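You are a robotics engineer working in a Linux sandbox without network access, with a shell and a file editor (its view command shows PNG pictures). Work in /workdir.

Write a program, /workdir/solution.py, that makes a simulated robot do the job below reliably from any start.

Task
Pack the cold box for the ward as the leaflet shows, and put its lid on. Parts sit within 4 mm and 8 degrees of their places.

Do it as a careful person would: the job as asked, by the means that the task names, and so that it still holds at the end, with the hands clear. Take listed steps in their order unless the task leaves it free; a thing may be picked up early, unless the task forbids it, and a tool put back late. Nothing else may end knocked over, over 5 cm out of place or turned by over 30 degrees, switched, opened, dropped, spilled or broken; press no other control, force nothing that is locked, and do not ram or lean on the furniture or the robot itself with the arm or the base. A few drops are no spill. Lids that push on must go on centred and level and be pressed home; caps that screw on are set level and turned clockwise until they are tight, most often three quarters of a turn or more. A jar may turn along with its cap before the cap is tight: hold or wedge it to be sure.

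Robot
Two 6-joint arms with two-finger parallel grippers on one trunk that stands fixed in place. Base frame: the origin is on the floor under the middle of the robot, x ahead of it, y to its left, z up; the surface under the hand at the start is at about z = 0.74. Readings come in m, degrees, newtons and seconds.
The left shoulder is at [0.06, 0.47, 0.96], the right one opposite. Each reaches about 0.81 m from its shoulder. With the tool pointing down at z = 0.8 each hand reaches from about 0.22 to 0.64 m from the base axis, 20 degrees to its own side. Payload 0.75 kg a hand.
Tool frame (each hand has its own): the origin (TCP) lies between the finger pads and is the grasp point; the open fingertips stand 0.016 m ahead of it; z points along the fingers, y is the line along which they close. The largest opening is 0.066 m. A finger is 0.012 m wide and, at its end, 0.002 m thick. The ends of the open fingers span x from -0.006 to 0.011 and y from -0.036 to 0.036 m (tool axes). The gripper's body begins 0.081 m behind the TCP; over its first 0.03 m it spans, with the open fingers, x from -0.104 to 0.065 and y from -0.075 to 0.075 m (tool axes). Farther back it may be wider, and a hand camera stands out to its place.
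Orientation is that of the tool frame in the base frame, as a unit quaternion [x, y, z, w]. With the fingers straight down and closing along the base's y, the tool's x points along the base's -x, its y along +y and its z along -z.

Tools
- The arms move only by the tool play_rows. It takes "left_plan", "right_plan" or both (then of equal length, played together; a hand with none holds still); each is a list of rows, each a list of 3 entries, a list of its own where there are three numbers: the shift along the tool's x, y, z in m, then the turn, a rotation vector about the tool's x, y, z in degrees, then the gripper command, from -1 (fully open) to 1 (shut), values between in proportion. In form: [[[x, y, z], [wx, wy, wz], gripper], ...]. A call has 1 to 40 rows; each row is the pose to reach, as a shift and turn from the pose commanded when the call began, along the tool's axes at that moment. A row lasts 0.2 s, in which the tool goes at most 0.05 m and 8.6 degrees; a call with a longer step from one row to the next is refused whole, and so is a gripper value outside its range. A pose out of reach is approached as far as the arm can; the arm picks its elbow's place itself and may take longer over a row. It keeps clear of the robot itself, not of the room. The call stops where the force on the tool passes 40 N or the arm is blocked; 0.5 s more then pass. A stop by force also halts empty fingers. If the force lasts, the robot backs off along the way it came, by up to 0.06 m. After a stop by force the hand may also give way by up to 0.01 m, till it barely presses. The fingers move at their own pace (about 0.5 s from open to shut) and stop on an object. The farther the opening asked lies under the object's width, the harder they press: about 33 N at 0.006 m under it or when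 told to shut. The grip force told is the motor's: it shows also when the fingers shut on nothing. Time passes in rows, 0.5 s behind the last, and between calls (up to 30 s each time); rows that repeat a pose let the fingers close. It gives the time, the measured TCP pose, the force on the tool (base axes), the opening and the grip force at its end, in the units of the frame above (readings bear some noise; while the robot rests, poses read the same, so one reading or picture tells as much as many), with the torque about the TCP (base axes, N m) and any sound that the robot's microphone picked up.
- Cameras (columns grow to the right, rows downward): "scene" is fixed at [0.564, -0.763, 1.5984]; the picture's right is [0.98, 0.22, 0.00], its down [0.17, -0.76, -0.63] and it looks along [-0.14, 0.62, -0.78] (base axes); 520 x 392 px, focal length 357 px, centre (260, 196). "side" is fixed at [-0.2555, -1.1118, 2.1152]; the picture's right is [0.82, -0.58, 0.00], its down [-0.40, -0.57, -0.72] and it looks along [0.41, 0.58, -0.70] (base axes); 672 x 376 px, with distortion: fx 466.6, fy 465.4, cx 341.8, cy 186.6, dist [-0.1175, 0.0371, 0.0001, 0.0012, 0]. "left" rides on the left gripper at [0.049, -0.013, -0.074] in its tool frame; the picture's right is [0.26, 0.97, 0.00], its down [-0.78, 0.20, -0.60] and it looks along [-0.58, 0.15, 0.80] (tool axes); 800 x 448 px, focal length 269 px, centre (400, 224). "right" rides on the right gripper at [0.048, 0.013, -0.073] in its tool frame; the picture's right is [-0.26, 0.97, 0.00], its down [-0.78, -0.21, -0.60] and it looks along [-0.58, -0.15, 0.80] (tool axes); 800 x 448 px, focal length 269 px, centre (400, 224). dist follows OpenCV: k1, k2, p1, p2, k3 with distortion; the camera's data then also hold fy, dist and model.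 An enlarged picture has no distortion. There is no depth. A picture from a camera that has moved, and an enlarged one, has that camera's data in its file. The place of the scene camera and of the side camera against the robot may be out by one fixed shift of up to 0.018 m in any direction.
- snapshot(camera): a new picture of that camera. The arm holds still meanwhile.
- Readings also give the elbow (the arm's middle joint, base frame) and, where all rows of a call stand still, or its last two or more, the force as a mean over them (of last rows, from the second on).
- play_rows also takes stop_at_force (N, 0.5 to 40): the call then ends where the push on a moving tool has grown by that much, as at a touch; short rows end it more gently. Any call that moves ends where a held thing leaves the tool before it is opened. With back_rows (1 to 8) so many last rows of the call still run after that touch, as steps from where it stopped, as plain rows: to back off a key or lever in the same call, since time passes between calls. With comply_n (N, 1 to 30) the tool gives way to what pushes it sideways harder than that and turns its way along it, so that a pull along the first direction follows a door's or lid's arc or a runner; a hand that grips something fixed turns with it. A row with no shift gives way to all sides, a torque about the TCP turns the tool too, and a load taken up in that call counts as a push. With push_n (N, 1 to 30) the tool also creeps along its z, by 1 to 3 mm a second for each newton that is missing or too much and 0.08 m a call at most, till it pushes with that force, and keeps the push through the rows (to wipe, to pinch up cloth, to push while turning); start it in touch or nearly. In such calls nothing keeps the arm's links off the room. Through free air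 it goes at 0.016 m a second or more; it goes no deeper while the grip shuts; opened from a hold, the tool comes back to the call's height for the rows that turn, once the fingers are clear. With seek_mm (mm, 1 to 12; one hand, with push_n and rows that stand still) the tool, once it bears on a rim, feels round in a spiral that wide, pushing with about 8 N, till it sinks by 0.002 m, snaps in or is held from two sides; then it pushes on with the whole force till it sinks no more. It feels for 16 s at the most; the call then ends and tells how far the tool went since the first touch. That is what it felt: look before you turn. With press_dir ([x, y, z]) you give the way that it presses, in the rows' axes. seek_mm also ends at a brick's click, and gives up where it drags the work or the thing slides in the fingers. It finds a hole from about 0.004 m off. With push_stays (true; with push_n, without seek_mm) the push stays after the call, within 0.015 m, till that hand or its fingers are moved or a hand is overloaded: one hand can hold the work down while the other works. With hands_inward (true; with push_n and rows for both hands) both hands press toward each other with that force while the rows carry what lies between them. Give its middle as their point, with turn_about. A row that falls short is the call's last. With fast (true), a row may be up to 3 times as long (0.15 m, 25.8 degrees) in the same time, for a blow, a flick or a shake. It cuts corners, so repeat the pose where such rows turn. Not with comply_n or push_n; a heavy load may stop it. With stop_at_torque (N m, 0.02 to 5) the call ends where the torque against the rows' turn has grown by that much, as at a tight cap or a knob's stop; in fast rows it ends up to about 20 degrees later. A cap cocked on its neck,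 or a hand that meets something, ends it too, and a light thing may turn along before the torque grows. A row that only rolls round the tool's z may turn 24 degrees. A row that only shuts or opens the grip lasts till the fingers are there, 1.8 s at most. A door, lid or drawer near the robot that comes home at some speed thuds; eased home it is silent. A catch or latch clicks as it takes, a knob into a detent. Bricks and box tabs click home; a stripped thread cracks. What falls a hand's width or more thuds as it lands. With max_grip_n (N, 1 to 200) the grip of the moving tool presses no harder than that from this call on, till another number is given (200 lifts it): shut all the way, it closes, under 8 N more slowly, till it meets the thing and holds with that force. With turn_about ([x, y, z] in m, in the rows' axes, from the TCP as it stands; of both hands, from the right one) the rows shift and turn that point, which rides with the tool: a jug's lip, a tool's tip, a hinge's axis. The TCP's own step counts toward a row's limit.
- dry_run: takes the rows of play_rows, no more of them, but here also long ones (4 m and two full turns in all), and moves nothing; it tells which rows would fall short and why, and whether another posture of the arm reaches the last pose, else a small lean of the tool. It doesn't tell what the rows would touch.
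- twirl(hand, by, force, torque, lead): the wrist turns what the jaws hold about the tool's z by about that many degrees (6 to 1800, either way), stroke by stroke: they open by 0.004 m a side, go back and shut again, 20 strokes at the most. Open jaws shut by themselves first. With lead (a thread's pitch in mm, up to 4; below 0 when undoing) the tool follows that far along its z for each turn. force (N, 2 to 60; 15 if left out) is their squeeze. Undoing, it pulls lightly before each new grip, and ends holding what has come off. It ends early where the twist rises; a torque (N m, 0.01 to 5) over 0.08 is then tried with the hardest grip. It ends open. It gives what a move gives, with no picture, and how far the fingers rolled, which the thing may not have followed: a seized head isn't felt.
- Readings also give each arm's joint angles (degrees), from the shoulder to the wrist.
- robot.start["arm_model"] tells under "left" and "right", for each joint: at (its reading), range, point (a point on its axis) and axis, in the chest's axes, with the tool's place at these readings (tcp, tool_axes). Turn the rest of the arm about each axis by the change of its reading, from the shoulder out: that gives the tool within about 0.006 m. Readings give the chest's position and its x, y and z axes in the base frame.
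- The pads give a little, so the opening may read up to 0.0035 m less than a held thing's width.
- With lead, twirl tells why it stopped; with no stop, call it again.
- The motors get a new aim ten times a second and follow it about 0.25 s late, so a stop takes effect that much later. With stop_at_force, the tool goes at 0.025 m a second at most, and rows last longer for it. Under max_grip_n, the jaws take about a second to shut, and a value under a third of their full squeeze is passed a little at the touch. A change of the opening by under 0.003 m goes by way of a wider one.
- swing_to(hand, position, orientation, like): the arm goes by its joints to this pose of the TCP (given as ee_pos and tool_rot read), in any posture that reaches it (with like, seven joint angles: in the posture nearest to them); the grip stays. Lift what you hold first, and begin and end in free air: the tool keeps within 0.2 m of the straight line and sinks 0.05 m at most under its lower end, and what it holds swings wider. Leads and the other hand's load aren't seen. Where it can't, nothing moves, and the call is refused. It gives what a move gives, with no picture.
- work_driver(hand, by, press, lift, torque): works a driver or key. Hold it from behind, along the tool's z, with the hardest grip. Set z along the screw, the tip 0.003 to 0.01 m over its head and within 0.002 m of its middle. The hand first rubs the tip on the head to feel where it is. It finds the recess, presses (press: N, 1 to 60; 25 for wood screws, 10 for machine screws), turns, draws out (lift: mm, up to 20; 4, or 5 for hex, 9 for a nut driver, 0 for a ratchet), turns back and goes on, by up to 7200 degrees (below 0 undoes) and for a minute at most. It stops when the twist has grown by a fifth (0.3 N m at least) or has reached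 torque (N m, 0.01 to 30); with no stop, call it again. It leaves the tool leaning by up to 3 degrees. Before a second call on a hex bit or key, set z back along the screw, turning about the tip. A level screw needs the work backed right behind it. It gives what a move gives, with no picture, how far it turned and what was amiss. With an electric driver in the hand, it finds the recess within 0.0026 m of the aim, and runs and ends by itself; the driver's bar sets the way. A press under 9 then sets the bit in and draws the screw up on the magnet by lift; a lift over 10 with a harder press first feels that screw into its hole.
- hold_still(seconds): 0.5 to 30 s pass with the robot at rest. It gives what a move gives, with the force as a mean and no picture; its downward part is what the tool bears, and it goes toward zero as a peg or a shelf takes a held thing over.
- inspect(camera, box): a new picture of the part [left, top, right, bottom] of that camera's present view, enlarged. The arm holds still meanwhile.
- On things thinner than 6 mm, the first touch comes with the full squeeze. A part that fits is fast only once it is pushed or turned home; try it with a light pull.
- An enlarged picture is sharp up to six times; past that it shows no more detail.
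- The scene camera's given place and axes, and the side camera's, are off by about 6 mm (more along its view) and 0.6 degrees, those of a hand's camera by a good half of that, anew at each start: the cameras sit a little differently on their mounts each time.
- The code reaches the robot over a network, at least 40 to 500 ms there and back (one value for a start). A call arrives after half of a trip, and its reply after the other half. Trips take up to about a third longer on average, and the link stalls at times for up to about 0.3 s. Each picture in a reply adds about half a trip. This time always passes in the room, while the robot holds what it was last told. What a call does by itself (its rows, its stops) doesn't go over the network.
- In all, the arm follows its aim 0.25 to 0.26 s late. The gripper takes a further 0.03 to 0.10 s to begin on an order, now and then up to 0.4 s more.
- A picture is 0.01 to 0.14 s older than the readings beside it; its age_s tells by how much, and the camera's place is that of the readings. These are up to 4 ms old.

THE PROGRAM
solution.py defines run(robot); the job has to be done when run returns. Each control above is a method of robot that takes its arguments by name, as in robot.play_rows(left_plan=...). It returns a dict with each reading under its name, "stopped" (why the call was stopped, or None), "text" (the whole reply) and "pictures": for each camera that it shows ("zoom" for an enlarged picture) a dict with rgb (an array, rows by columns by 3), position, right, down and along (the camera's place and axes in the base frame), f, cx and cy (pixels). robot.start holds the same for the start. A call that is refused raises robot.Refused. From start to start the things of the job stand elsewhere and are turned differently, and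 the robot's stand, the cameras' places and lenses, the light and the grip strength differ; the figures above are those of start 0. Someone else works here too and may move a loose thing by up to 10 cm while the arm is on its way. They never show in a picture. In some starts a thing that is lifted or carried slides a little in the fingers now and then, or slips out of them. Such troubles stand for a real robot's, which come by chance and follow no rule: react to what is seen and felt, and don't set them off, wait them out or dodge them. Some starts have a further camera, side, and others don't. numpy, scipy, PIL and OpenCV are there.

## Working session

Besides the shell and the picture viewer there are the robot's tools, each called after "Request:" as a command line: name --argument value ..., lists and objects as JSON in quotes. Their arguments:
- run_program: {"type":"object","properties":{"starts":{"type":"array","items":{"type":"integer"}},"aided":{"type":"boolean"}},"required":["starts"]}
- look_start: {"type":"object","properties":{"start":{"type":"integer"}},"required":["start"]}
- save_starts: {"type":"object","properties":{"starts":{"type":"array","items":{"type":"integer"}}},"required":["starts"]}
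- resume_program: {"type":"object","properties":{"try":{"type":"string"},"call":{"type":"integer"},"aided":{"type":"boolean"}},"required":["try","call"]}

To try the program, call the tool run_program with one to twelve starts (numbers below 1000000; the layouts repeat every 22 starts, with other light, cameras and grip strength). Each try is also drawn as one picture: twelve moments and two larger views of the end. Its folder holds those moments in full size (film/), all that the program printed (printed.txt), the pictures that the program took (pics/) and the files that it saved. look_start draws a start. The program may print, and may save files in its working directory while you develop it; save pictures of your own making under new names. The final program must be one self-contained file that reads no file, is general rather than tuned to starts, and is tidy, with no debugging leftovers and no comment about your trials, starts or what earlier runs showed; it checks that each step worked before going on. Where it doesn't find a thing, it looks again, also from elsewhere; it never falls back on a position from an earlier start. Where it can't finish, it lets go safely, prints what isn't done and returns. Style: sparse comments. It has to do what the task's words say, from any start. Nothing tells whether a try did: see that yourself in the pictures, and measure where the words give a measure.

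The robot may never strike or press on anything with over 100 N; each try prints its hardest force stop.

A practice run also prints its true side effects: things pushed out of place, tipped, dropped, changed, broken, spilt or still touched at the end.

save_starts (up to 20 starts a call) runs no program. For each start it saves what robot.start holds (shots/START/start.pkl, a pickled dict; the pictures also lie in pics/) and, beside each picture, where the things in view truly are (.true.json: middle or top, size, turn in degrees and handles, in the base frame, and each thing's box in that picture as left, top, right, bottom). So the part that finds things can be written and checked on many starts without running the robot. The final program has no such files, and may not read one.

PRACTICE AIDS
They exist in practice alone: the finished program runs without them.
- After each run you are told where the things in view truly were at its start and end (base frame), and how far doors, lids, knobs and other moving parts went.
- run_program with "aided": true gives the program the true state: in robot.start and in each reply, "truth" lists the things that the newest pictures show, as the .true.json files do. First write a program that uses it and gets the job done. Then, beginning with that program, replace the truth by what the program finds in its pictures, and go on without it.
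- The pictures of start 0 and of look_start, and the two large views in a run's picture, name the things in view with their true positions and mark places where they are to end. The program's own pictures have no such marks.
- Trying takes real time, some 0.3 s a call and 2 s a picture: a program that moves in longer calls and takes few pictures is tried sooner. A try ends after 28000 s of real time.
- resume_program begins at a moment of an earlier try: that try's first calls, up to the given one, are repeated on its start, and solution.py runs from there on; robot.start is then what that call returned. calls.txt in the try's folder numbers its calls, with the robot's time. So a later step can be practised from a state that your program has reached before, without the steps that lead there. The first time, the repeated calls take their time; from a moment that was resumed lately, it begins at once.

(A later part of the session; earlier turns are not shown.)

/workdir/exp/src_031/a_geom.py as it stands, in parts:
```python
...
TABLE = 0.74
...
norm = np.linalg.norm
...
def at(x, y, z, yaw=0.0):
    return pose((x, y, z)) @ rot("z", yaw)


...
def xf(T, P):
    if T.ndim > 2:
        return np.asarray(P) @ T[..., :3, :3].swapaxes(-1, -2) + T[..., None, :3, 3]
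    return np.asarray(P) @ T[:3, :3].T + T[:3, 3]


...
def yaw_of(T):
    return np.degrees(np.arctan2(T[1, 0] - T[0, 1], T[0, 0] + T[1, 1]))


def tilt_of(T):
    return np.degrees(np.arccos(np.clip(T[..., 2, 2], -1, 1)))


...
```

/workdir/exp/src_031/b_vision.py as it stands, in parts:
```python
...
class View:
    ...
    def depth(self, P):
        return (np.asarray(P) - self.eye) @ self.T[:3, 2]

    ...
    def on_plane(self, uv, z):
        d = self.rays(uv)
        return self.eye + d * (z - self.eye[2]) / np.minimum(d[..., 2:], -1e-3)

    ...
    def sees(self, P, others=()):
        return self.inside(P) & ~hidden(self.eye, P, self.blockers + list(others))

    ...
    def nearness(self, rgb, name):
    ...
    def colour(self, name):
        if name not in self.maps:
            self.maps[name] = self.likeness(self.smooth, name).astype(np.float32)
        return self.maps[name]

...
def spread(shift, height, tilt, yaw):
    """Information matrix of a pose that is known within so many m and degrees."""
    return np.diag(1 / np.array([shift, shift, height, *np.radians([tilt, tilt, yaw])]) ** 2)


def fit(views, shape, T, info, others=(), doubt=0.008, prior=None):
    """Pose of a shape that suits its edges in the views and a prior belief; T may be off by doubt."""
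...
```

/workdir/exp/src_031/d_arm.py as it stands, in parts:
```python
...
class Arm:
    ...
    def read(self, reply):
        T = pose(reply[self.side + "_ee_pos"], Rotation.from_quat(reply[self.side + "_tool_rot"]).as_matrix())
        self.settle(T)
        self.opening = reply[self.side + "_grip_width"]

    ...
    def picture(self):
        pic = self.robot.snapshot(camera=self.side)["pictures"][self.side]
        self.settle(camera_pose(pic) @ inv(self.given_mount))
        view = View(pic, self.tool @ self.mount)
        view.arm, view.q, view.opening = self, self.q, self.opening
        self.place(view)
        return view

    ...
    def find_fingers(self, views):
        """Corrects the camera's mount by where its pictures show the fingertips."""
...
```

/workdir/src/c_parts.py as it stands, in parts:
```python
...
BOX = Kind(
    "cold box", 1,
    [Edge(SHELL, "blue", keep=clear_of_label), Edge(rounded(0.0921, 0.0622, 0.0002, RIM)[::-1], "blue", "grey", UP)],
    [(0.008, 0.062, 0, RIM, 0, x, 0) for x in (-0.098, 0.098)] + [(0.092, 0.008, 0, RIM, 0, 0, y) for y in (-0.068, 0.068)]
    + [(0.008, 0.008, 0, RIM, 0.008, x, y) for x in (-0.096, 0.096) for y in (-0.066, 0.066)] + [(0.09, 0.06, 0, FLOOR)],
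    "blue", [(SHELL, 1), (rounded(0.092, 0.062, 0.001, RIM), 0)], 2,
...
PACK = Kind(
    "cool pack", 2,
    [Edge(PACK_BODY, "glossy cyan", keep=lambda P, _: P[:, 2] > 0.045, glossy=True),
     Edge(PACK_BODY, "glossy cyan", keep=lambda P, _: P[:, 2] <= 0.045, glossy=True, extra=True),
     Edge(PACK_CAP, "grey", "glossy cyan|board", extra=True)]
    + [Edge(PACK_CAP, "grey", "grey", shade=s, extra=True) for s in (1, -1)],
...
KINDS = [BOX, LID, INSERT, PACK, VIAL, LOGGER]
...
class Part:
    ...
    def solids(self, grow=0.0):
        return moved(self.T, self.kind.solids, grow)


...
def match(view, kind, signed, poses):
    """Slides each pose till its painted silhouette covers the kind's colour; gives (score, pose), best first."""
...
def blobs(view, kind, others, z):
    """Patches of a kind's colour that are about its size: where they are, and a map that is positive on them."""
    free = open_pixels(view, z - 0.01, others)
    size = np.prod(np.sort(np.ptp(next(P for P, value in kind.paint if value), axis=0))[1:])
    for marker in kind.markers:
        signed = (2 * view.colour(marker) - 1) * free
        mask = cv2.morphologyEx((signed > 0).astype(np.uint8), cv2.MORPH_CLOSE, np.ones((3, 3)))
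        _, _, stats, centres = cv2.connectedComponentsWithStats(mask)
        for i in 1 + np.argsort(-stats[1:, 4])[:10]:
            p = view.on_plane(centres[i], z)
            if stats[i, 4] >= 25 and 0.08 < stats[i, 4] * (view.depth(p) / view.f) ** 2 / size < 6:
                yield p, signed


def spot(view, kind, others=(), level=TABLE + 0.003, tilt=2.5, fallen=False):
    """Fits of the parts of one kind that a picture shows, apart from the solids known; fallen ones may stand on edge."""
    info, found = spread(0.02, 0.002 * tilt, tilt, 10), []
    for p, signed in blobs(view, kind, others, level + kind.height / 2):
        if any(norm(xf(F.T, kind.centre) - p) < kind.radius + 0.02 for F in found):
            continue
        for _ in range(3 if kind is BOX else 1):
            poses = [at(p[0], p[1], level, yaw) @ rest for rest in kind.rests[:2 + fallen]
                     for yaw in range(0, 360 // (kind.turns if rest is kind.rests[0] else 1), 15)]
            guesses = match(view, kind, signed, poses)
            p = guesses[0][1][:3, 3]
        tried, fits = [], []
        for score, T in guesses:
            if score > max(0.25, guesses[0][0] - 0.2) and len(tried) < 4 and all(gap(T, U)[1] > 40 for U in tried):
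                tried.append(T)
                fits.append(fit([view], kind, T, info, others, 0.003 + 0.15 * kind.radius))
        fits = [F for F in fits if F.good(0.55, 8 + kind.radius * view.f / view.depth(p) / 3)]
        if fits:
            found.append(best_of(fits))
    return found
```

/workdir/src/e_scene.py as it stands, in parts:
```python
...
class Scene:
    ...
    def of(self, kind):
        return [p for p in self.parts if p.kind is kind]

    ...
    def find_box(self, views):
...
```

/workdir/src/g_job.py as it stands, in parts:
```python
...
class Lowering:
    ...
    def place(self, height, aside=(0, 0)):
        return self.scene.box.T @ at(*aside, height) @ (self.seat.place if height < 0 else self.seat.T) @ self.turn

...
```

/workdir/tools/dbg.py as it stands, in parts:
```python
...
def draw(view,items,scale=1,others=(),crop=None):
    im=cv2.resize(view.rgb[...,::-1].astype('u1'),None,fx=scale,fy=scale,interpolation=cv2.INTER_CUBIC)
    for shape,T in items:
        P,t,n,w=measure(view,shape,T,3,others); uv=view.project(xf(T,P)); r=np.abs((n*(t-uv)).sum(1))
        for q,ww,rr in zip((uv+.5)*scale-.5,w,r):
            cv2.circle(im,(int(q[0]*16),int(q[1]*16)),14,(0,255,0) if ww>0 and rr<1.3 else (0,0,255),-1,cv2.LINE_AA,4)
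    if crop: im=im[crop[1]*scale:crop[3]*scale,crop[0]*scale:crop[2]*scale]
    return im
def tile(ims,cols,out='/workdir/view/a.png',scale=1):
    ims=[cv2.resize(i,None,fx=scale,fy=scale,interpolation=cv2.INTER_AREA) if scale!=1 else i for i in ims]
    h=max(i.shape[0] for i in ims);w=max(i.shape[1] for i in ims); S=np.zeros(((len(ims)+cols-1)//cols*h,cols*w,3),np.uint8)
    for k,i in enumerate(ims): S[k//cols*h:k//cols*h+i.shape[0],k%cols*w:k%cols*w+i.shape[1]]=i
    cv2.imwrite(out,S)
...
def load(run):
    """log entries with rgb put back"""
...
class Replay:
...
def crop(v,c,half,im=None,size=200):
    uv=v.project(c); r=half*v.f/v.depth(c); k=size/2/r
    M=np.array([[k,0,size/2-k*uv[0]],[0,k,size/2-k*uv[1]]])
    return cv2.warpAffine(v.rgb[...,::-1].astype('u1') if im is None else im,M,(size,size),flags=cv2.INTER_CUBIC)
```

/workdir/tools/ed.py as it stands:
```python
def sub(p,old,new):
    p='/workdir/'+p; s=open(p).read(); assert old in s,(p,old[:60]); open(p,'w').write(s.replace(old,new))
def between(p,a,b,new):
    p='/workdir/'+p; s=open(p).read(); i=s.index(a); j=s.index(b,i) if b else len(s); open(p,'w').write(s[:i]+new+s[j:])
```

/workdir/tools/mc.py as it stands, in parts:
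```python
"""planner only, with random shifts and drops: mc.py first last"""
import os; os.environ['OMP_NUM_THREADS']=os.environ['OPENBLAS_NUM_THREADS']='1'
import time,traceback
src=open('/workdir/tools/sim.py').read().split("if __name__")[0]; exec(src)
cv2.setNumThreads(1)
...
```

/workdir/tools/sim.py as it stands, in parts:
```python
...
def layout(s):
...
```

View /workdir/view/a.png

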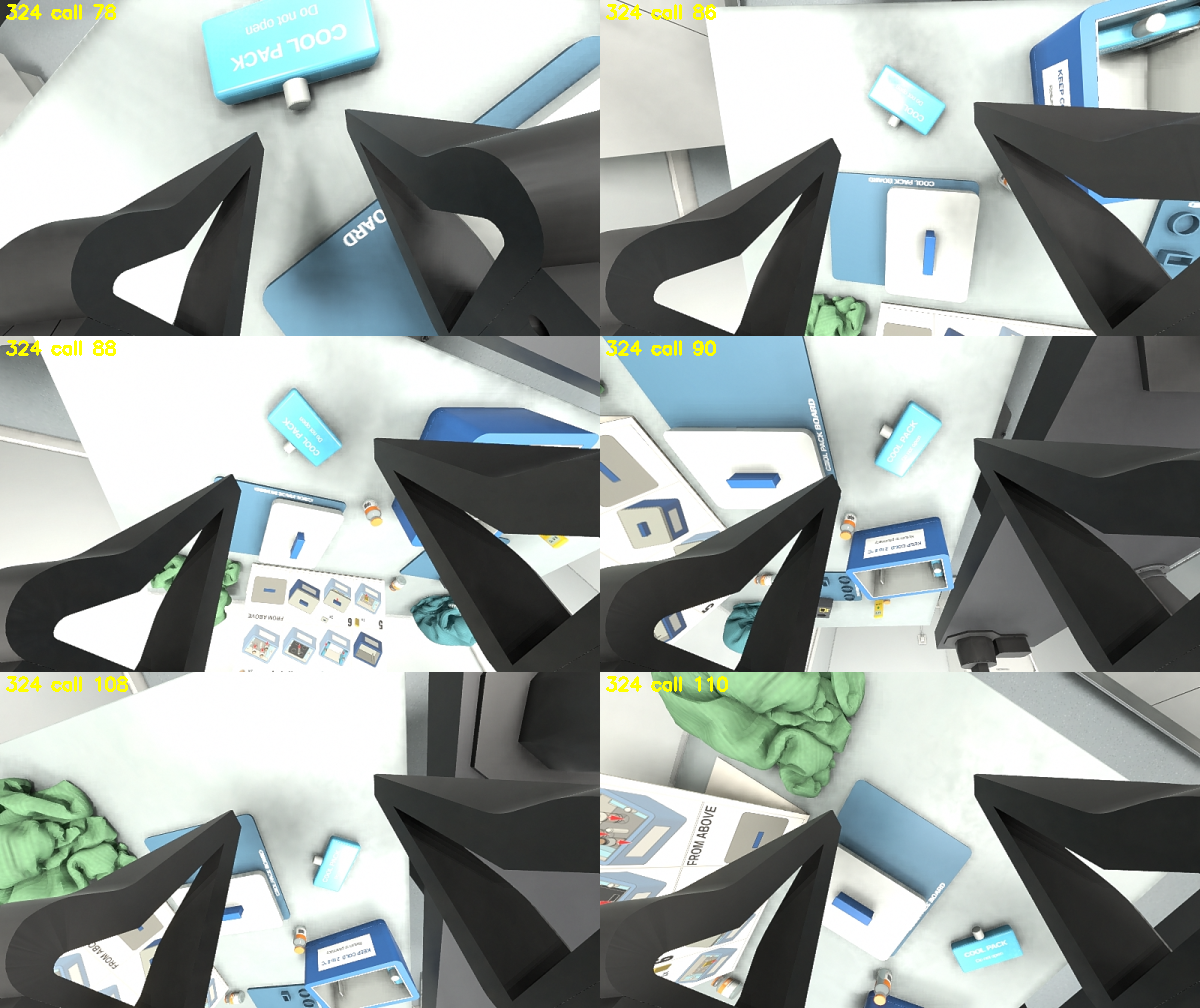

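```bash
cd /workdir && cat src/b_vision.py
```

```text
# ---------------------------------------------------------------- pictures

# Each colour is a stretch in the plane of log(R/G) and log(B/G), with its width.
COLOURS = {
    "blue": ((-0.12, 0.29), (-0.62, 0.52), 0.065),
    "cyan": ((-0.30, 0.10), (-0.72, 0.22), 0.035),
    "board": ((-0.19, 0.15), (-0.33, 0.21), 0.035),
    "yellow": ((0.1, -0.48), (0.26, -2.2), 0.09),
    "pale yellow": ((0.075, -0.23), (0.12, -0.45), 0.05),
    "orange": ((0.27, -0.28), (0.67, -1.05), 0.11),
    "grey": ((-0.02, 0.02), (0.05, -0.04), 0.07),
}
BRIGHT = ("cyan", "yellow", "orange")
SHADES = {"foam": (0.0, 0.8), "dark": (0.0, 0.58), "black": (0.0, 0.42), "white": (0.55, 9.0)}


def chroma(rgb):
    L = np.log(rgb + 6.0)
    return L[..., 0] - L[..., 1], L[..., 2] - L[..., 1]


def white_point(rgb):
    """Tint and brightness of the light grey surfaces in a picture."""
    x = rgb[::4, ::4].reshape(-1, 3).astype(np.float32)
    c = np.stack(chroma(x), 1)
    grey = (x.max(1) > 90) & (np.abs(c).max(1) < 0.25)
    ok = grey & (x.max(1) < 245)
    if ok.sum() < 50:
        return np.array([0.0, -0.05, 150.0])
    return np.append(np.median(c[ok], 0), max(np.median(x[ok, 1]), 0.78 * np.percentile(x[grey, 1], 85)))


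class View:
    def __init__(self, pic, T=None, white=None, blockers=()):
        self.rgb = np.asarray(pic["rgb"], np.float32)
        self.f, self.c = pic["f"], np.array([pic["cx"], pic["cy"]]) - 0.5
        self.T = camera_pose(pic) if T is None else T
        self.white = white_point(self.rgb) if white is None else white
        self.blockers = list(blockers)
        self.size = np.array(self.rgb.shape[1::-1])
        self.smooth = cv2.GaussianBlur(self.rgb, (0, 0), 0.7)
        self.maps = {}

    @property
    def eye(self):
        return self.T[:3, 3]

    def project(self, P):
        Q = (np.asarray(P) - self.eye) @ self.T[:3, :3]
        return self.c + self.f * Q[..., :2] / np.maximum(Q[..., 2:], 1e-3)

    def depth(self, P):
        return (np.asarray(P) - self.eye) @ self.T[:3, 2]

    def rays(self, uv):
        d = (np.asarray(uv, float) - self.c) / self.f
        return np.concatenate([d, np.ones_like(d[..., :1])], -1) @ self.T[:3, :3].T

    def on_plane(self, uv, z):
        d = self.rays(uv)
        return self.eye + d * (z - self.eye[2]) / np.minimum(d[..., 2:], -1e-3)

    def inside(self, P, margin=3):
        uv = self.project(P)
        return (self.depth(P) > 0.02) & ((uv > margin) & (uv < self.size - 1 - margin)).all(-1)

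    def sees(self, P, others=()):
        return self.inside(P) & ~hidden(self.eye, P, self.blockers + list(others))

    def likeness(self, rgb, name):
        """How much pixels look like one of the colours named, allowing for channels that are burnt out."""
        out = [self.nearness(rgb, n) for n in name.split("|")]
        out += [self.nearness(rgb * (1 + np.clip(rgb - 225, 0, 25) / 80), n) for n in name.split("|") if n in BRIGHT]
        return np.max(out, 0)

    def nearness(self, rgb, name):
        u, v = chroma(rgb)
        if name == "glossy cyan":
            u, v = u - self.white[0], v - self.white[1]
            return np.clip((-u - 1.6 * v - 0.035 - 2 / (rgb[..., 1] + 6)) / 0.06, 0, 1) * (v > -0.06) * (u < -0.08)
        a, b, width = COLOURS.get(name, COLOURS["grey"])
        u, v, du, dv = u - self.white[0] - a[0], v - self.white[1] - a[1], b[0] - a[0], b[1] - a[1]
        t = np.clip((u * du + v * dv) / (du * du + dv * dv), 0, 1)
        light = rgb.max(-1) / self.white[2]
        if name in SHADES:
            width = width + 3.0 / (rgb[..., 1] + 6)
        p = np.exp(-((u - t * du) ** 2 + (v - t * dv) ** 2) / (2 * width ** 2))
        lo, hi = SHADES.get(name, (0.2, 9.0))
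        return p * np.clip((light - lo) / 0.1 + 1, 0, 1) * np.clip((hi - light) / 0.1, 0, 1)

    def colour(self, name):
        if name not in self.maps:
            self.maps[name] = self.likeness(self.smooth, name).astype(np.float32)
        return self.maps[name]

    def share(self, name, P, least=0.3):
        """The share of the points at which the picture has this colour."""
        return (sample(self.colour(name), self.project(P)) > least).mean()


def camera_pose(pic):
    U, _, V = np.linalg.svd(np.stack([pic["right"], pic["down"], pic["along"]], 1))
    return pose(pic["position"], U @ V)


def sample(image, uv):
    uv = np.asarray(uv, np.float32)
    flat = uv.reshape(-1, uv.shape[-2], 2)
    out = cv2.remap(image, flat, None, cv2.INTER_LINEAR, borderMode=cv2.BORDER_REPLICATE)
    return out.reshape(uv.shape[:-1] + image.shape[2:])


# ---------------------------------------------------------------- fitting shapes to edges

class Edge:
    """The outline of a convex part, or a closed curve on a face (counter-clockwise about its normal)."""

    def __init__(self, points, inner, outer=None, normal=None, line=False, shade=0, extra=False, keep=None, glossy=False):
        self.points, self.inner, self.outer = np.asarray(points, float), inner, outer
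        self.normal = None if normal is None else np.broadcast_to(np.asarray(normal, float), self.points.shape)
        self.line, self.shade, self.extra, self.keep, self.glossy = line, shade, extra, keep, glossy

    def samples(self, view, T, spacing):
        """Points in the part's frame, their pixels and the outward normals in the picture."""
        order = np.arange(len(self.points))
        if self.normal is None:
            order = order[view.depth(xf(T, self.points)) > 0.005]
            if len(order) < 3:
                return np.zeros((0, 3)), np.zeros((0, 2)), np.zeros((0, 2))
            pixels = view.project(xf(T, self.points[order])).astype(np.float32)
            order = order[cv2.convexHull(pixels, returnPoints=False).ravel()[::-1]]
        A, source = subdivided(self.points[order])
        W, after = xf(T, A), np.roll(np.arange(len(A)), -1)
        uv, front = view.project(W), view.depth(W) > 0.005
        shown = np.clip(uv, 0, view.size)
        run = np.concatenate([[0], np.cumsum(norm(shown[after] - shown, axis=1) * (front & front[after]))])
        count = int(np.clip(run[-1] / spacing, 12, 220))
        s = (np.arange(count) + 0.5) * run[-1] / count
        k = np.clip(np.searchsorted(run, s) - 1, 0, len(A) - 1)
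        P = A[k] + ((s - run[k]) / np.maximum(run[k + 1] - run[k], 1e-9))[:, None] * (A[after[k]] - A[k])
        d, sight = unit(uv[after[k]] - uv[k]), unit(xf(inv(T), view.eye) - P)
        ok = front[k] & front[after[k]] & (self.keep is None or self.keep(P, sight))
        if self.normal is not None:
            ok &= (sight * self.normal[source[k]]).sum(1) > 0.15
        return P[ok], view.project(xf(T, P[ok])), np.stack([-d[ok, 1], d[ok, 0]], 1)


class Shape:
    def __init__(self, edges, solids, centre):
        self.edges, self.solids, self.centre = edges, solids, np.asarray(centre, float)


def find_steps(view, edge, uv, n, reach):
    """Offset along each normal at which the picture shows this edge, how clearly, and whether its colour spills over."""
    s = np.arange(-reach - 4, reach + 5.0)
    far = sample(view.smooth, uv[:, None] + np.arange(-reach - 4, reach + 15.0)[:, None] * n[:, None])
    C, spill = far[:, :len(s)], np.zeros(len(uv), bool)
    u, v = chroma(C)
    if edge.line:
        peak = cv2.GaussianBlur((C[..., 0] + C[..., 1]) / 2 - C[..., 2], (0, 0), 1.2, sigmaY=1e-3)[:, 3:-3]
        strength = np.maximum(peak[:, 1:-1], 0)
        score = np.clip(strength / 30, 0, 1) * np.clip((view.white[1] - v[:, 4:-4]) / 0.3, 0, 1)
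    else:
        peak = norm(C[:, 4:-2] - C[:, 2:-4], axis=2)
        strength = peak[:, 1:-1]
        like = view.likeness(far if edge.glossy else C, edge.inner)
        score = 1.0
        if edge.glossy:
            gain = np.cumsum(1.4 * like - 0.4, 1)
            ahead = np.max([gain[:, 6 + k:len(s) - 2 + k] for k in range(13)], 0) - gain[:, 6:len(s) - 2]
            score, spill, like = np.exp(-ahead / 1.5), like[:, reach + 7:reach + 10].mean(1) > 0.5, like[:, :len(s)]
        score = score * np.maximum(like[:, 2:-6], like[:, 1:-7])
        if edge.outer:
            score = score * view.likeness(C[:, 7:-1], edge.outer)
        elif not edge.shade:
            score = score * (1 - 0.9 * np.minimum(like[:, 8:], like[:, 6:-2]))
        if edge.shade:
            grey = C.mean(2)
            score = score * np.clip(edge.shade * (grey[:, 2:-6] - grey[:, 6:-2]) / (0.1 * grey[:, 4:-4] + 4), 0, 1)
        else:
            score = score * np.sqrt(np.clip(strength / (0.25 * C[:, 4:-4].mean(2) + 8), 0, 1))
        if edge.inner not in SHADES:
            strength = strength * np.hypot(u[:, 5:-3] - u[:, 3:-5], v[:, 5:-3] - v[:, 3:-5])
    a, b, c = peak[:, :-2], peak[:, 1:-1], peak[:, 2:]
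    score = score * ((b >= a) & (b > c))
    rank = score * np.sqrt(strength) * np.exp(-0.5 * (s[4:-4] / (0.9 * reach)) ** 2)
    i, j = np.arange(len(uv)), rank.argmax(1)
    a, b, c = a[i, j], b[i, j], c[i, j]
    return s[4 + j] + np.clip(0.5 * (a - c) / np.minimum(a - 2 * b + c, -1e-6), -1, 1), score[i, j], spill


def measure(view, shape, T, reach, others=(), spacing=4):
    """Visible edge points of a shape, where the picture shows them, their normals and weights."""
    solids = moved(T, shape.solids, -0.0017) + list(others)
    out = []
    for edge in shape.edges:
        P, uv, n = edge.samples(view, T, spacing)
        ok = view.sees(xf(T, P), solids)
        if ok.any():
            P, uv, n = P[ok], uv[ok], n[ok]
            offset, score, spill = find_steps(view, edge, uv, n, reach)
            if edge.glossy and edge.extra:
                score = score * (np.abs(unit(view.eye - xf(T, P)) @ T[:3, 0]) > 0.16)
            ok = (score > 0.2) | spill | (not edge.extra)
            out.append((P[ok], (uv + offset[:, None] * n)[ok], n[ok], 1.0 * (score[ok] > 0.2)))
    if not out:
        return np.zeros((0, 3)), np.zeros((0, 2)), np.zeros((0, 2)), np.zeros(0)
    return tuple(np.concatenate(x) for x in zip(*out))


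class Fit:
    def __init__(self, T, count, total, info):
        self.T, self.count, self.total, self.info = T, count, total, info
        self.share = count / max(total, 1)
        self.merit = count * self.share ** 2

    def good(self, share=0.5, count=25):
        return self.share >= share and self.count >= count


def best_of(fits):
    return max(fits, key=lambda F: F.merit)


def spread(shift, height, tilt, yaw):
    """Information matrix of a pose that is known within so many m and degrees."""
    return np.diag(1 / np.array([shift, shift, height, *np.radians([tilt, tilt, yaw])]) ** 2)


def fit(views, shape, T, info, others=(), doubt=0.008, prior=None):
    """Pose of a shape that suits its edges in the views and a prior belief; T may be off by doubt."""
    prior = T if prior is None else prior
    widest = max(doubt * v.f / max(v.depth(xf(T, shape.centre)), 0.05) for v in views)
    for reach in [r for r in (40, 27, 18, 12, 8) if r < 1.25 * widest] + [5, 3, 3]:
        found = [(v,) + measure(v, shape, T, reach, others) for v in views]
        for _ in range(4):
            centre = xf(T, shape.centre)
            e = np.concatenate([centre - xf(prior, shape.centre), logm(T[:3, :3] @ prior[:3, :3].T)])
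            H, g, count, total = info.copy(), -info @ e, 0, 0
            for view, P, target, n, w in found:
                W = xf(T, P)
                uv = view.project(W)
                r = (n * (target - uv)).sum(1)
                dz = -(n * (uv - view.c)).sum(1, keepdims=True)
                G = np.hstack([n * view.f, dz]) @ view.T[:3, :3].T / view.depth(W)[:, None]
                J = np.hstack([G, np.cross(W - centre, G)])
                k = w / (1 + (r / (0.3 * reach)) ** 2) ** 2 / (0.5 * reach) ** 2
                H, g = H + (J.T * k) @ J, g + J.T @ (k * r)
                count, total = count + int(((np.abs(r) < 1.3) & (w > 0)).sum()), total + len(r)
            d = np.linalg.solve(H, g)
            R = expm(d[3:]) @ T[:3, :3]
            T = pose(centre + d[:3] - R @ shape.centre, R)
    return Fit(T, count, total, H - info)
```

```bash
cd /workdir && cat > tools/redo.py <<'EOF'
exec(open('/workdir/tools/dbg.py').read())
def redo(run,k=-1):
    """arms with the run's calibration; view(n) gives the picture of call n"""
    L=load(run); r=Replay(L); arms={h:Arm(r,h) for h in('left','right')}; E={e['n']:e for e in L}
    def view(n):
        r.next=E[n]; a=arms[E[n]['args']['camera']]
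        a.opening=[e['reply'][a.side+'_grip_width'] for e in L if e['n']<=n and a.side+'_grip_width' in e['reply']][-1]
        return a.picture()
    first=[view(e['n']) for e in L if e['call']=='snapshot' and e['n']<=21]
    for a in arms.values(): a.find_fingers([v for v in first if v.arm is a])
    st=pickle.load(open(f'/workdir/runs/{run}/states.pkl','rb'))[k]
    S=Scene(list(arms.values())); K={k.name:k for k in KINDS}
    for a,e in zip(S.arms,st['errors']): a.errors=e
    S.parts=[Part(K[p[0]],p[1]) for p in st['parts']]; S.box=S.of(BOX)[0]; S.bare=st['bare']
    return S,view
EOF
cat > /tmp/t.py <<'EOF'
exec(open('/workdir/tools/redo.py').read())
S,view=redo('032_start324')
S.parts=[p for p in S.parts if p.kind is not PACK]
ims=[]
for n in (86,88,90,108,110):
    v=view(n); print(n,'white',v.white)
    others=S.solids()
    for p,signed in blobs(v,PACK,others,TABLE+.04):
        print('  blob',p)
        poses=[at(p[0],p[1],TABLE+.003,yaw)@rest for rest in PACK.rests for yaw in range(0,360//(2 if rest is PACK.rests[0] else 1),15)]
        g=match(v,PACK,signed,poses)
        for sc,T in g[:2]:
            F=fit([v],PACK,T,spread(0.02, 0.005, 2.5, 10),others,0.003+.15*PACK.radius)
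            print('    %.2f tilt %d yaw %d'%(sc,tilt_of(T),yaw_of(T)),F.count,F.total,'%.2f'%F.share,'need',8+PACK.radius*v.f/v.depth(p)/3)
        if norm(p[:2]-(.335,-.277))<.05:
            c=np.array([.335,-.277,.75]); ims+=[crop(v,c,.09,size=300),crop(v,c,.09,(v.colour('cyan')[...,None]*[255,255,255]).astype('u1'),300),crop(v,c,.09,draw(v,[(PACK,F.T)]),300)]
tile(ims,3)
EOF
python3 /tmp/t.py
```

```text
86 white [ -0.0194  -0.0329 217.    ]
  blob [ 0.3326 -0.2662  0.78  ]
    0.31 tilt 0 yaw 135 20 70 0.29 need 25.39640269527503
    0.31 tilt 0 yaw 150 29 55 0.53 need 25.39640269527503
88 white [ -0.0368  -0.0262 209.    ]
  blob [ 0.3139 -0.2609  0.78  ]
    0.40 tilt 0 yaw 135 3 45 0.07 need 25.877378342060698
    0.40 tilt 0 yaw 119 2 38 0.05 need 25.877378342060698
90 white [ -0.0264  -0.0252 198.9   ]
  blob [ 0.3372 -0.3072  0.78  ]
    0.34 tilt 0 yaw 14 7 41 0.17 need 26.30036235161214
    0.33 tilt 0 yaw 150 31 66 0.47 need 26.30036235161214
108 white [ -0.0195  -0.0279 198.9   ]
  blob [ 0.3243 -0.3218  0.78  ]
    0.36 tilt 0 yaw 0 2 27 0.07 need 22.625222214726932
    0.34 tilt 90 yaw 0 6 25 0.24 need 22.625222214726932
110 white [ -0.037   -0.0304 198.9   ]
  blob [ 0.3514 -0.3091  0.78  ]
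    0.49 tilt 0 yaw 59 14 44 0.32 need 23.28926375948314
    0.43 tilt 90 yaw 59 0 33 0.00 need 23.28926375948314
```

View /workdir/view/a.png

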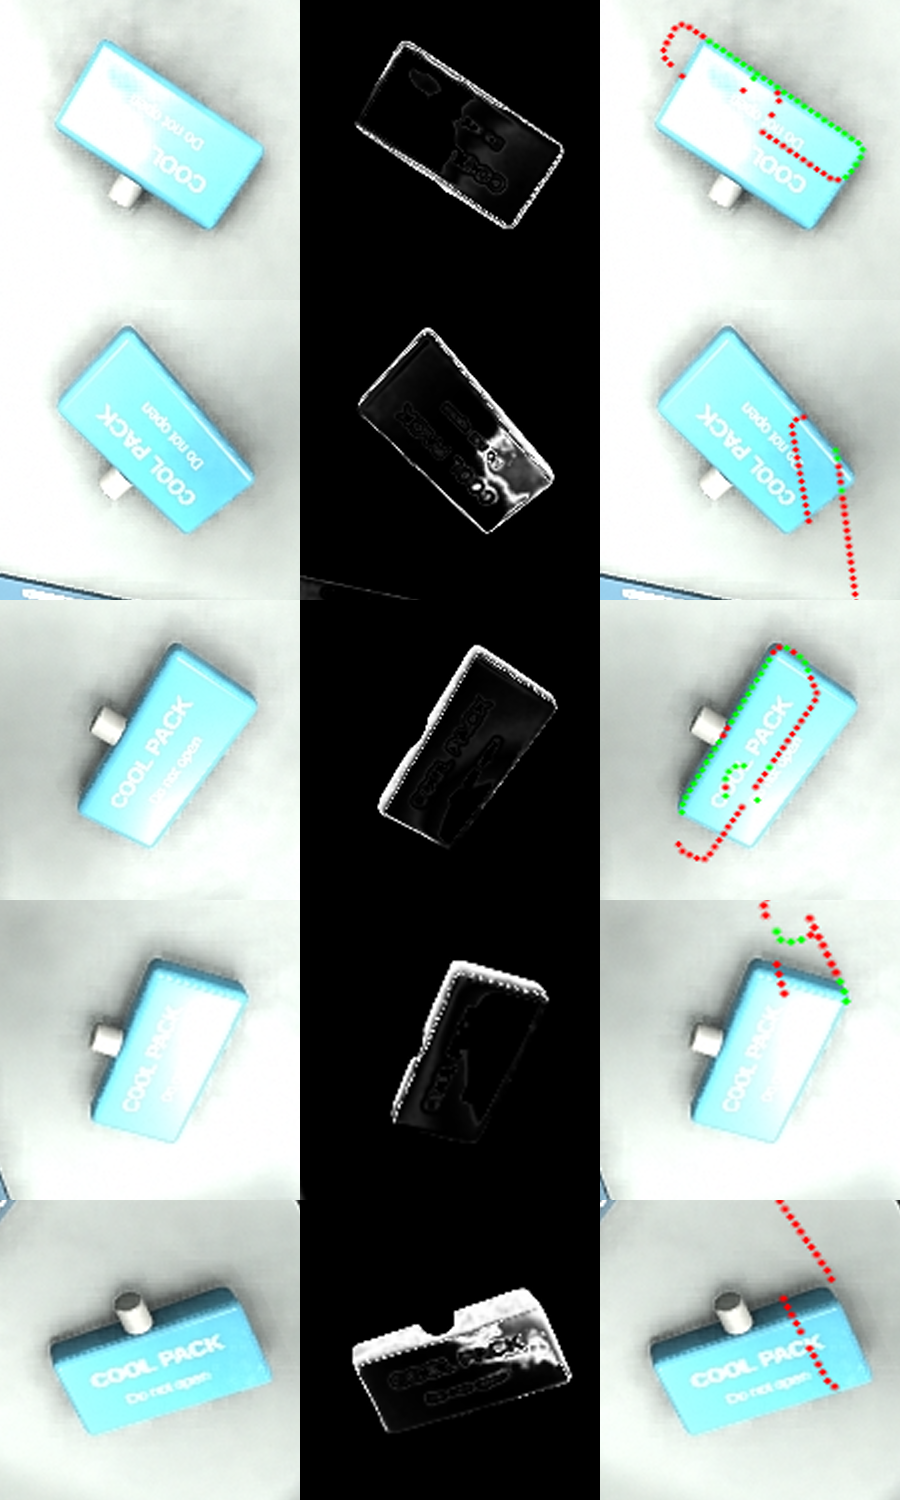

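Request:
save_starts --starts '[2216,2238,2260,2282,2304,2326,2348,2370,2392,2414,2436,2458,2480,2502,2524,2546,2568,2590,2612,2634]'

```text
shots/2216: start.pkl, pics/000_scene.true.json, pics/000_right.true.json, pics/000_left.true.json, pics/000_side.true.json
shots/2238: start.pkl, pics/000_scene.true.json, pics/000_right.true.json, pics/000_left.true.json, pics/000_side.true.json
shots/2260: start.pkl, pics/000_scene.true.json, pics/000_right.true.json, pics/000_left.true.json, pics/000_side.true.json
shots/2282: start.pkl, pics/000_scene.true.json, pics/000_right.true.json, pics/000_left.true.json, pics/000_side.true.json
shots/2304: start.pkl, pics/000_scene.true.json, pics/000_right.true.json, pics/000_left.true.json, pics/000_side.true.json
shots/2326: start.pkl, pics/000_scene.true.json, pics/000_right.true.json, pics/000_left.true.json, pics/000_side.true.json
shots/2348: start.pkl, pics/000_scene.true.json, pics/000_right.true.json, pics/000_left.true.json, pics/000_side.true.json
shots/2370: start.pkl, pics/000_scene.true.json, pics/000_right.true.json, pics/000_left.true.json, pics/000_side.true.json
shots/2392: start.pkl, pics/000_scene.true.json, pics/000_right.true.json, pics/000_left.true.json, pics/000_side.true.json
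shots/2414: start.pkl, pics/000_scene.true.json, pics/000_right.true.json, pics/000_left.true.json, pics/000_side.true.json
shots/2436: start.pkl, pics/000_scene.true.json, pics/000_right.true.json, pics/000_left.true.json, pics/000_side.true.json
shots/2458: start.pkl, pics/000_scene.true.json, pics/000_right.true.json, pics/000_left.true.json, pics/000_side.true.json
shots/2480: start.pkl, pics/000_scene.true.json, pics/000_right.true.json, pics/000_left.true.json, pics/000_side.true.json
shots/2502: start.pkl, pics/000_scene.true.json, pics/000_right.true.json, pics/000_left.true.json, pics/000_side.true.json
shots/2524: start.pkl, pics/000_scene.true.json, pics/000_right.true.json, pics/000_left.true.json, pics/000_side.true.json
shots/2546: start.pkl, pics/000_scene.true.json, pics/000_right.true.json, pics/000_left.true.json, pics/000_side.true.json
shots/2568: start.pkl, pics/000_scene.true.json, pics/000_right.true.json, pics/000_left.true.json, pics/000_side.true.json
shots/2590: start.pkl, pics/000_scene.true.json, pics/000_right.true.json, pics/000_left.true.json, pics/000_side.true.json
shots/2612: start.pkl, pics/000_scene.true.json, pics/000_right.true.json, pics/000_left.true.json, pics/000_side.true.json
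shots/2634: start.pkl, pics/000_scene.true.json, pics/000_right.true.json, pics/000_left.true.json, pics/000_side.true.json
```

Request:
save_starts --starts '[2217,2239,2261,2283,2305,2327,2349,2371,2393,2415,2437,2459,2481,2503,2525,2547,2569,2591,2613,2635]'

```text
shots/2217: start.pkl, pics/000_scene.true.json, pics/000_right.true.json, pics/000_left.true.json, pics/000_side.true.json
shots/2239: start.pkl, pics/000_scene.true.json, pics/000_right.true.json, pics/000_left.true.json, pics/000_side.true.json
shots/2261: start.pkl, pics/000_scene.true.json, pics/000_right.true.json, pics/000_left.true.json, pics/000_side.true.json
shots/2283: start.pkl, pics/000_scene.true.json, pics/000_right.true.json, pics/000_left.true.json, pics/000_side.true.json
shots/2305: start.pkl, pics/000_scene.true.json, pics/000_right.true.json, pics/000_left.true.json, pics/000_side.true.json
shots/2327: start.pkl, pics/000_scene.true.json, pics/000_right.true.json, pics/000_left.true.json, pics/000_side.true.json
shots/2349: start.pkl, pics/000_scene.true.json, pics/000_right.true.json, pics/000_left.true.json, pics/000_side.true.json
shots/2371: start.pkl, pics/000_scene.true.json, pics/000_right.true.json, pics/000_left.true.json, pics/000_side.true.json
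shots/2393: start.pkl, pics/000_scene.true.json, pics/000_right.true.json, pics/000_left.true.json, pics/000_side.true.json
shots/2415: start.pkl, pics/000_scene.true.json, pics/000_right.true.json, pics/000_left.true.json, pics/000_side.true.json
shots/2437: start.pkl, pics/000_scene.true.json, pics/000_right.true.json, pics/000_left.true.json, pics/000_side.true.json
shots/2459: start.pkl, pics/000_scene.true.json, pics/000_right.true.json, pics/000_left.true.json, pics/000_side.true.json
shots/2481: start.pkl, pics/000_scene.true.json, pics/000_right.true.json, pics/000_left.true.json, pics/000_side.true.json
shots/2503: start.pkl, pics/000_scene.true.json, pics/000_right.true.json, pics/000_left.true.json, pics/000_side.true.json
shots/2525: start.pkl, pics/000_scene.true.json, pics/000_right.true.json, pics/000_left.true.json, pics/000_side.true.json
shots/2547: start.pkl, pics/000_scene.true.json, pics/000_right.true.json, pics/000_left.true.json, pics/000_side.true.json
shots/2569: start.pkl, pics/000_scene.true.json, pics/000_right.true.json, pics/000_left.true.json, pics/000_side.true.json
shots/2591: start.pkl, pics/000_scene.true.json, pics/000_right.true.json, pics/000_left.true.json, pics/000_side.true.json
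shots/2613: start.pkl, pics/000_scene.true.json, pics/000_right.true.json, pics/000_left.true.json, pics/000_side.true.json
shots/2635: start.pkl, pics/000_scene.true.json, pics/000_right.true.json, pics/000_left.true.json, pics/000_side.true.json
```

```bash
cd /workdir && grep -n '"cyan"' src/*.py; ls runs/*/log.pkl | cut -d/ -f2 | cut -c1-3 | uniq -c; ls runs | cut -c1-3 | uniq -c | tr '\n' ' '
```

```text
src/b_vision.py:8:    "cyan": ((-0.30, 0.10), (-0.72, 0.22), 0.035),
src/b_vision.py:15:BRIGHT = ("cyan", "yellow", "orange")
src/c_parts.py:130:    "cyan", [(PACK_BODY, 1), (PACK_CAP, 0)], 2, around(0.066, 0.0168, 15), 0.0585, np.arange(-105, 106, 7.5),
      1 006
      1 008
      1 009
      1 010
      8 011
      2 012
      4 013
      6 015
     12 016
     12 018
     12 019
     12 020
     12 021
     12 022
     12 023
     12 024
      4 026
      2 030
     12 031
     12 032
      1 003       1 004       1 006       1 007       1 008       1 009       1 010       8 011       2 012       4 013       1 014       6 015      12 016       1 017      12 018      12 019      12 020      12 021      12 022      12 023      12 024      12 025       4 026      12 027      12 028       2 030      12 031      12 032 
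```

```bash
cd /workdir && pkill -f tools/mc.py; cat > tools/rates.py <<'EOF'
"""single-picture detection of each true part in survey pictures: rates.py out runs..."""
import os; os.environ['OMP_NUM_THREADS']=os.environ['OPENBLAS_NUM_THREADS']='1'
exec(open('/workdir/tools/sim.py').read().split("if __name__")[0])
cv2.setNumThreads(1)
import collections
def views_of(run):
    if run.isdigit():
        class R: start=pickle.load(open(f'shots/{run}/start.pkl','rb'))
        out=[]
        for h in('left','right'):
            a=Arm(R,h); v=View(R.start['pictures'][h]); v.arm,v.q,v.opening=a,a.q,a.opening; a.place(v); out.append(v)
        return int(run),out
    L=load(run); r=Replay(L); arms={h:Arm(r,h) for h in('left','right')}; V=[]
    for e in [e for e in L if e['call']=='snapshot'][:10]: r.next=e; V.append(arms[e['args']['camera']].picture())
    for a in arms.values(): a.find_fingers([v for v in V if v.arm is a])
    for v in V: v.arm.place(v)
    S=Scene(list(arms.values())); S.find_box(V)
    return int(run.split('start')[1]),V
only=os.environ.get('KINDS'); lying=os.environ.get('LYING')
stat=collections.defaultdict(lambda:[0,0]); ims=[]; false=collections.Counter(); fims=[]
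for run in sys.argv[2:]:
    s,V=views_of(run); S=layout(s%22)
    for v in V:
        for kind in KINDS[1:]:
            if only and kind.name not in only.split(','): continue
            near=[p for p in S.of(kind) if norm(p.centre-v.eye)<.48 and v.sees(xf(p.T,kind.points),S.solids([p],.004)).mean()>.97 and (not lying or tilt_of(p.T)>45)]
            if not near and lying: continue
            found=spot(v,kind,[s_ for p in S.parts if p.kind is not kind and KINDS.index(p.kind)<KINDS.index(kind) for s_ in p.solids()],fallen=True)
            for p in near:
                ok=any(norm(Part(kind,F.T).centre-p.centre)<.03 and abs(tilt_of(F.T)-tilt_of(p.T))<30 for F in found)
                k=(kind.name,'lying' if tilt_of(p.T)>45 else 'up'); stat[k][0]+=ok; stat[k][1]+=1
                if not ok:
                    im=crop(v,p.centre,kind.radius+.04,size=150); cv2.putText(im,run[-4:],(2,12),0,.45,(0,0,255),1); ims.append(im)
            for F in found:
                if all(norm(Part(kind,F.T).centre-p.centre)>.04 for p in S.of(kind)):
                    false[kind.name]+=1; im=crop(v,Part(kind,F.T).centre,kind.radius+.04,draw(v,[(kind,F.T)]),size=150); cv2.putText(im,run[-4:],(2,12),0,.45,(255,0,255),1); fims.append(im)
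print(dict(stat),'false',dict(false))
if ims+fims: tile(ims[:60]+fims[:20],10,sys.argv[1])
EOF
A=$(seq 2216 22 2634); B=$(seq 2217 22 2635)
R16=$(for d in runs/*/log.pkl; do r=$(basename $(dirname $d)); s=${r##*start}; n=${r%%_*}; [ $((s%22)) = 16 ] && [ $((10#$n)) -ge 18 ] && [ $n != 023 ] && echo $r; done); R17=$(for d in runs/*/log.pkl; do r=$(basename $(dirname $d)); s=${r##*start}; n=${r%%_*}; [ $((s%22)) = 17 ] && [ $((10#$n)) -ge 18 ] && [ $n != 023 ] && echo $r; done); echo $R16 $R17 > exp/r1617.txt; cat exp/r1617.txt
LYING=1 python3 tools/rates.py view/a.png $A $R16 & LYING=1 python3 tools/rates.py view/b.png $B $R17; wait
```

```text
018_start38 019_start38 019_start60 019_start82 020_start104 020_start126 020_start148 021_start126 032_start324 018_start17 019_start39 020_start105 021_start105 022_start149 032_start325
{('logger', 'lying'): [41, 42]} false {}
{('cool pack', 'lying'): [22, 31], ('vial', 'lying'): [13, 15]} false {}
```

```bash
cd /workdir && cp view/a.png view/c.png && cat > /tmp/e.py <<'EOF'
exec(open('/workdir/tools/ed.py').read())
sub('src/b_vision.py','''        return np.max(out, 0)
''','''        if name == "cyan":
            out.append(self.nearness(rgb, "glossy cyan") * (rgb[..., 2] > 225))
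        return np.max(out, 0)
''')
EOF
python3 /tmp/e.py; LYING=1 python3 tools/rates.py view/a.png $(seq 2216 22 2634) $(cut -d' ' -f1-9 exp/r1617.txt); python3 -c "
import cv2,numpy as np
a,b,c=[cv2.imread('view/%s.png'%x) for x in 'cab']
cv2.imwrite('view/a.png',np.vstack([a,b,c]))"
```

```text
{('cool pack', 'lying'): [21, 31], ('vial', 'lying'): [13, 15]} false {'cool pack': 2}
```

View /workdir/view/a.png

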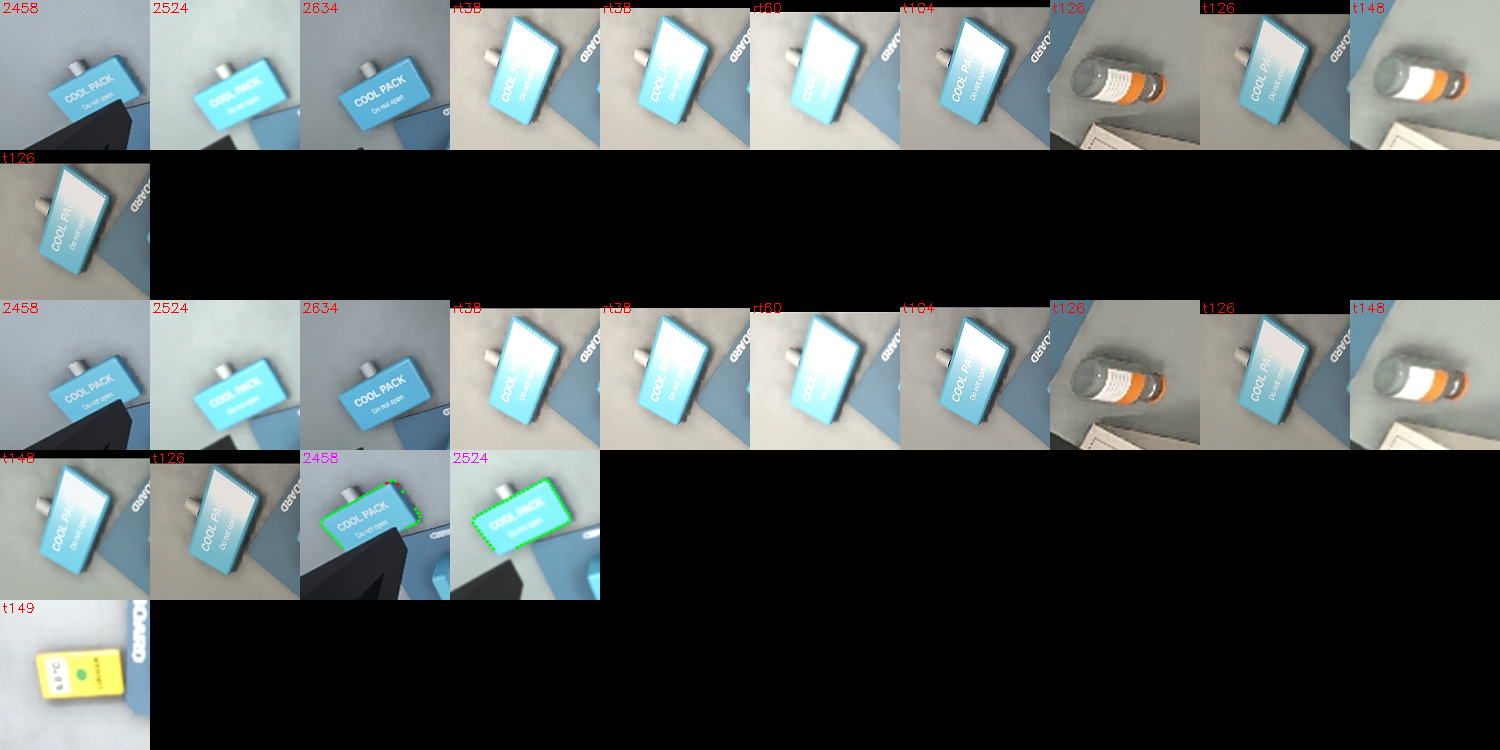

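```bash
cd /workdir && cat > /tmp/e.py <<'EOF'
exec(open('/workdir/tools/ed.py').read())
C='src/c_parts.py'
sub(C,'''    """Patches of a kind's colour that are about its size: where they are, and a map that is positive on them."""''','''    """Patches of a kind's colour that are about its size: where they are, and a map that is positive on them.
    A pack's patch is given a second time, filled out, since glare may whiten much of its face."""''')
sub(C,'_, _, stats, centres = cv2.connectedComponentsWithStats(mask)','_, labels, stats, centres = cv2.connectedComponentsWithStats(mask)')
sub(C,'''                yield p, signed
''','''                yield p, signed
                if kind is PACK:
                    hull = cv2.convexHull(cv2.findNonZero(np.uint8(labels == i)))
                    yield view.on_plane(cv2.minAreaRect(hull)[0], z), cv2.fillConvexPoly(signed.copy(), hull, 1.0)
''')
sub(C,'''        if any(norm(xf(F.T, kind.centre) - p) < kind.radius + 0.02 for F in found):''','''        if any(norm(xf(F.T, kind.centre) - p) < kind.radius + 0.02 and (kind is not PACK or F.share > 0.8) for F in found):''')
EOF
python3 /tmp/e.py; LYING=1 KINDS="cool pack" python3 tools/rates.py view/a.png $(cut -d' ' -f1-9 exp/r1617.txt) & cat > /tmp/t.py <<'EOF'
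exec(open('/workdir/tools/redo.py').read())
S,view=redo('032_start324')
S.parts=[p for p in S.parts if p.kind is not PACK]
for n in (86,88,90,108,110):
    v=view(n); print(n,[(F.count,round(F.share,2),int(tilt_of(F.T)),int(yaw_of(F.T)),xf(F.T,PACK.centre).round(3)) for F in spot(v,PACK,S.solids(),fallen=True)])
EOF
python3 /tmp/t.py; wait
```

```text
86 [(72, 0.96, 89, 148, array([ 0.307, -0.26 ,  0.75 ]))]
88 [(77, 0.92, 89, -32, array([ 0.351, -0.284,  0.746]))]
90 [(55, 0.73, 89, 149, array([ 0.307, -0.26 ,  0.75 ])), (59, 0.7, 90, -30, array([ 0.348, -0.284,  0.751]))]
108 [(42, 0.67, 90, -31, array([ 0.346, -0.285,  0.753])), (45, 0.83, 90, 147, array([ 0.306, -0.259,  0.752]))]
110 [(70, 0.92, 91, -32, array([ 0.348, -0.286,  0.751]))]
{('cool pack', 'lying'): [21, 21]} false {}
```

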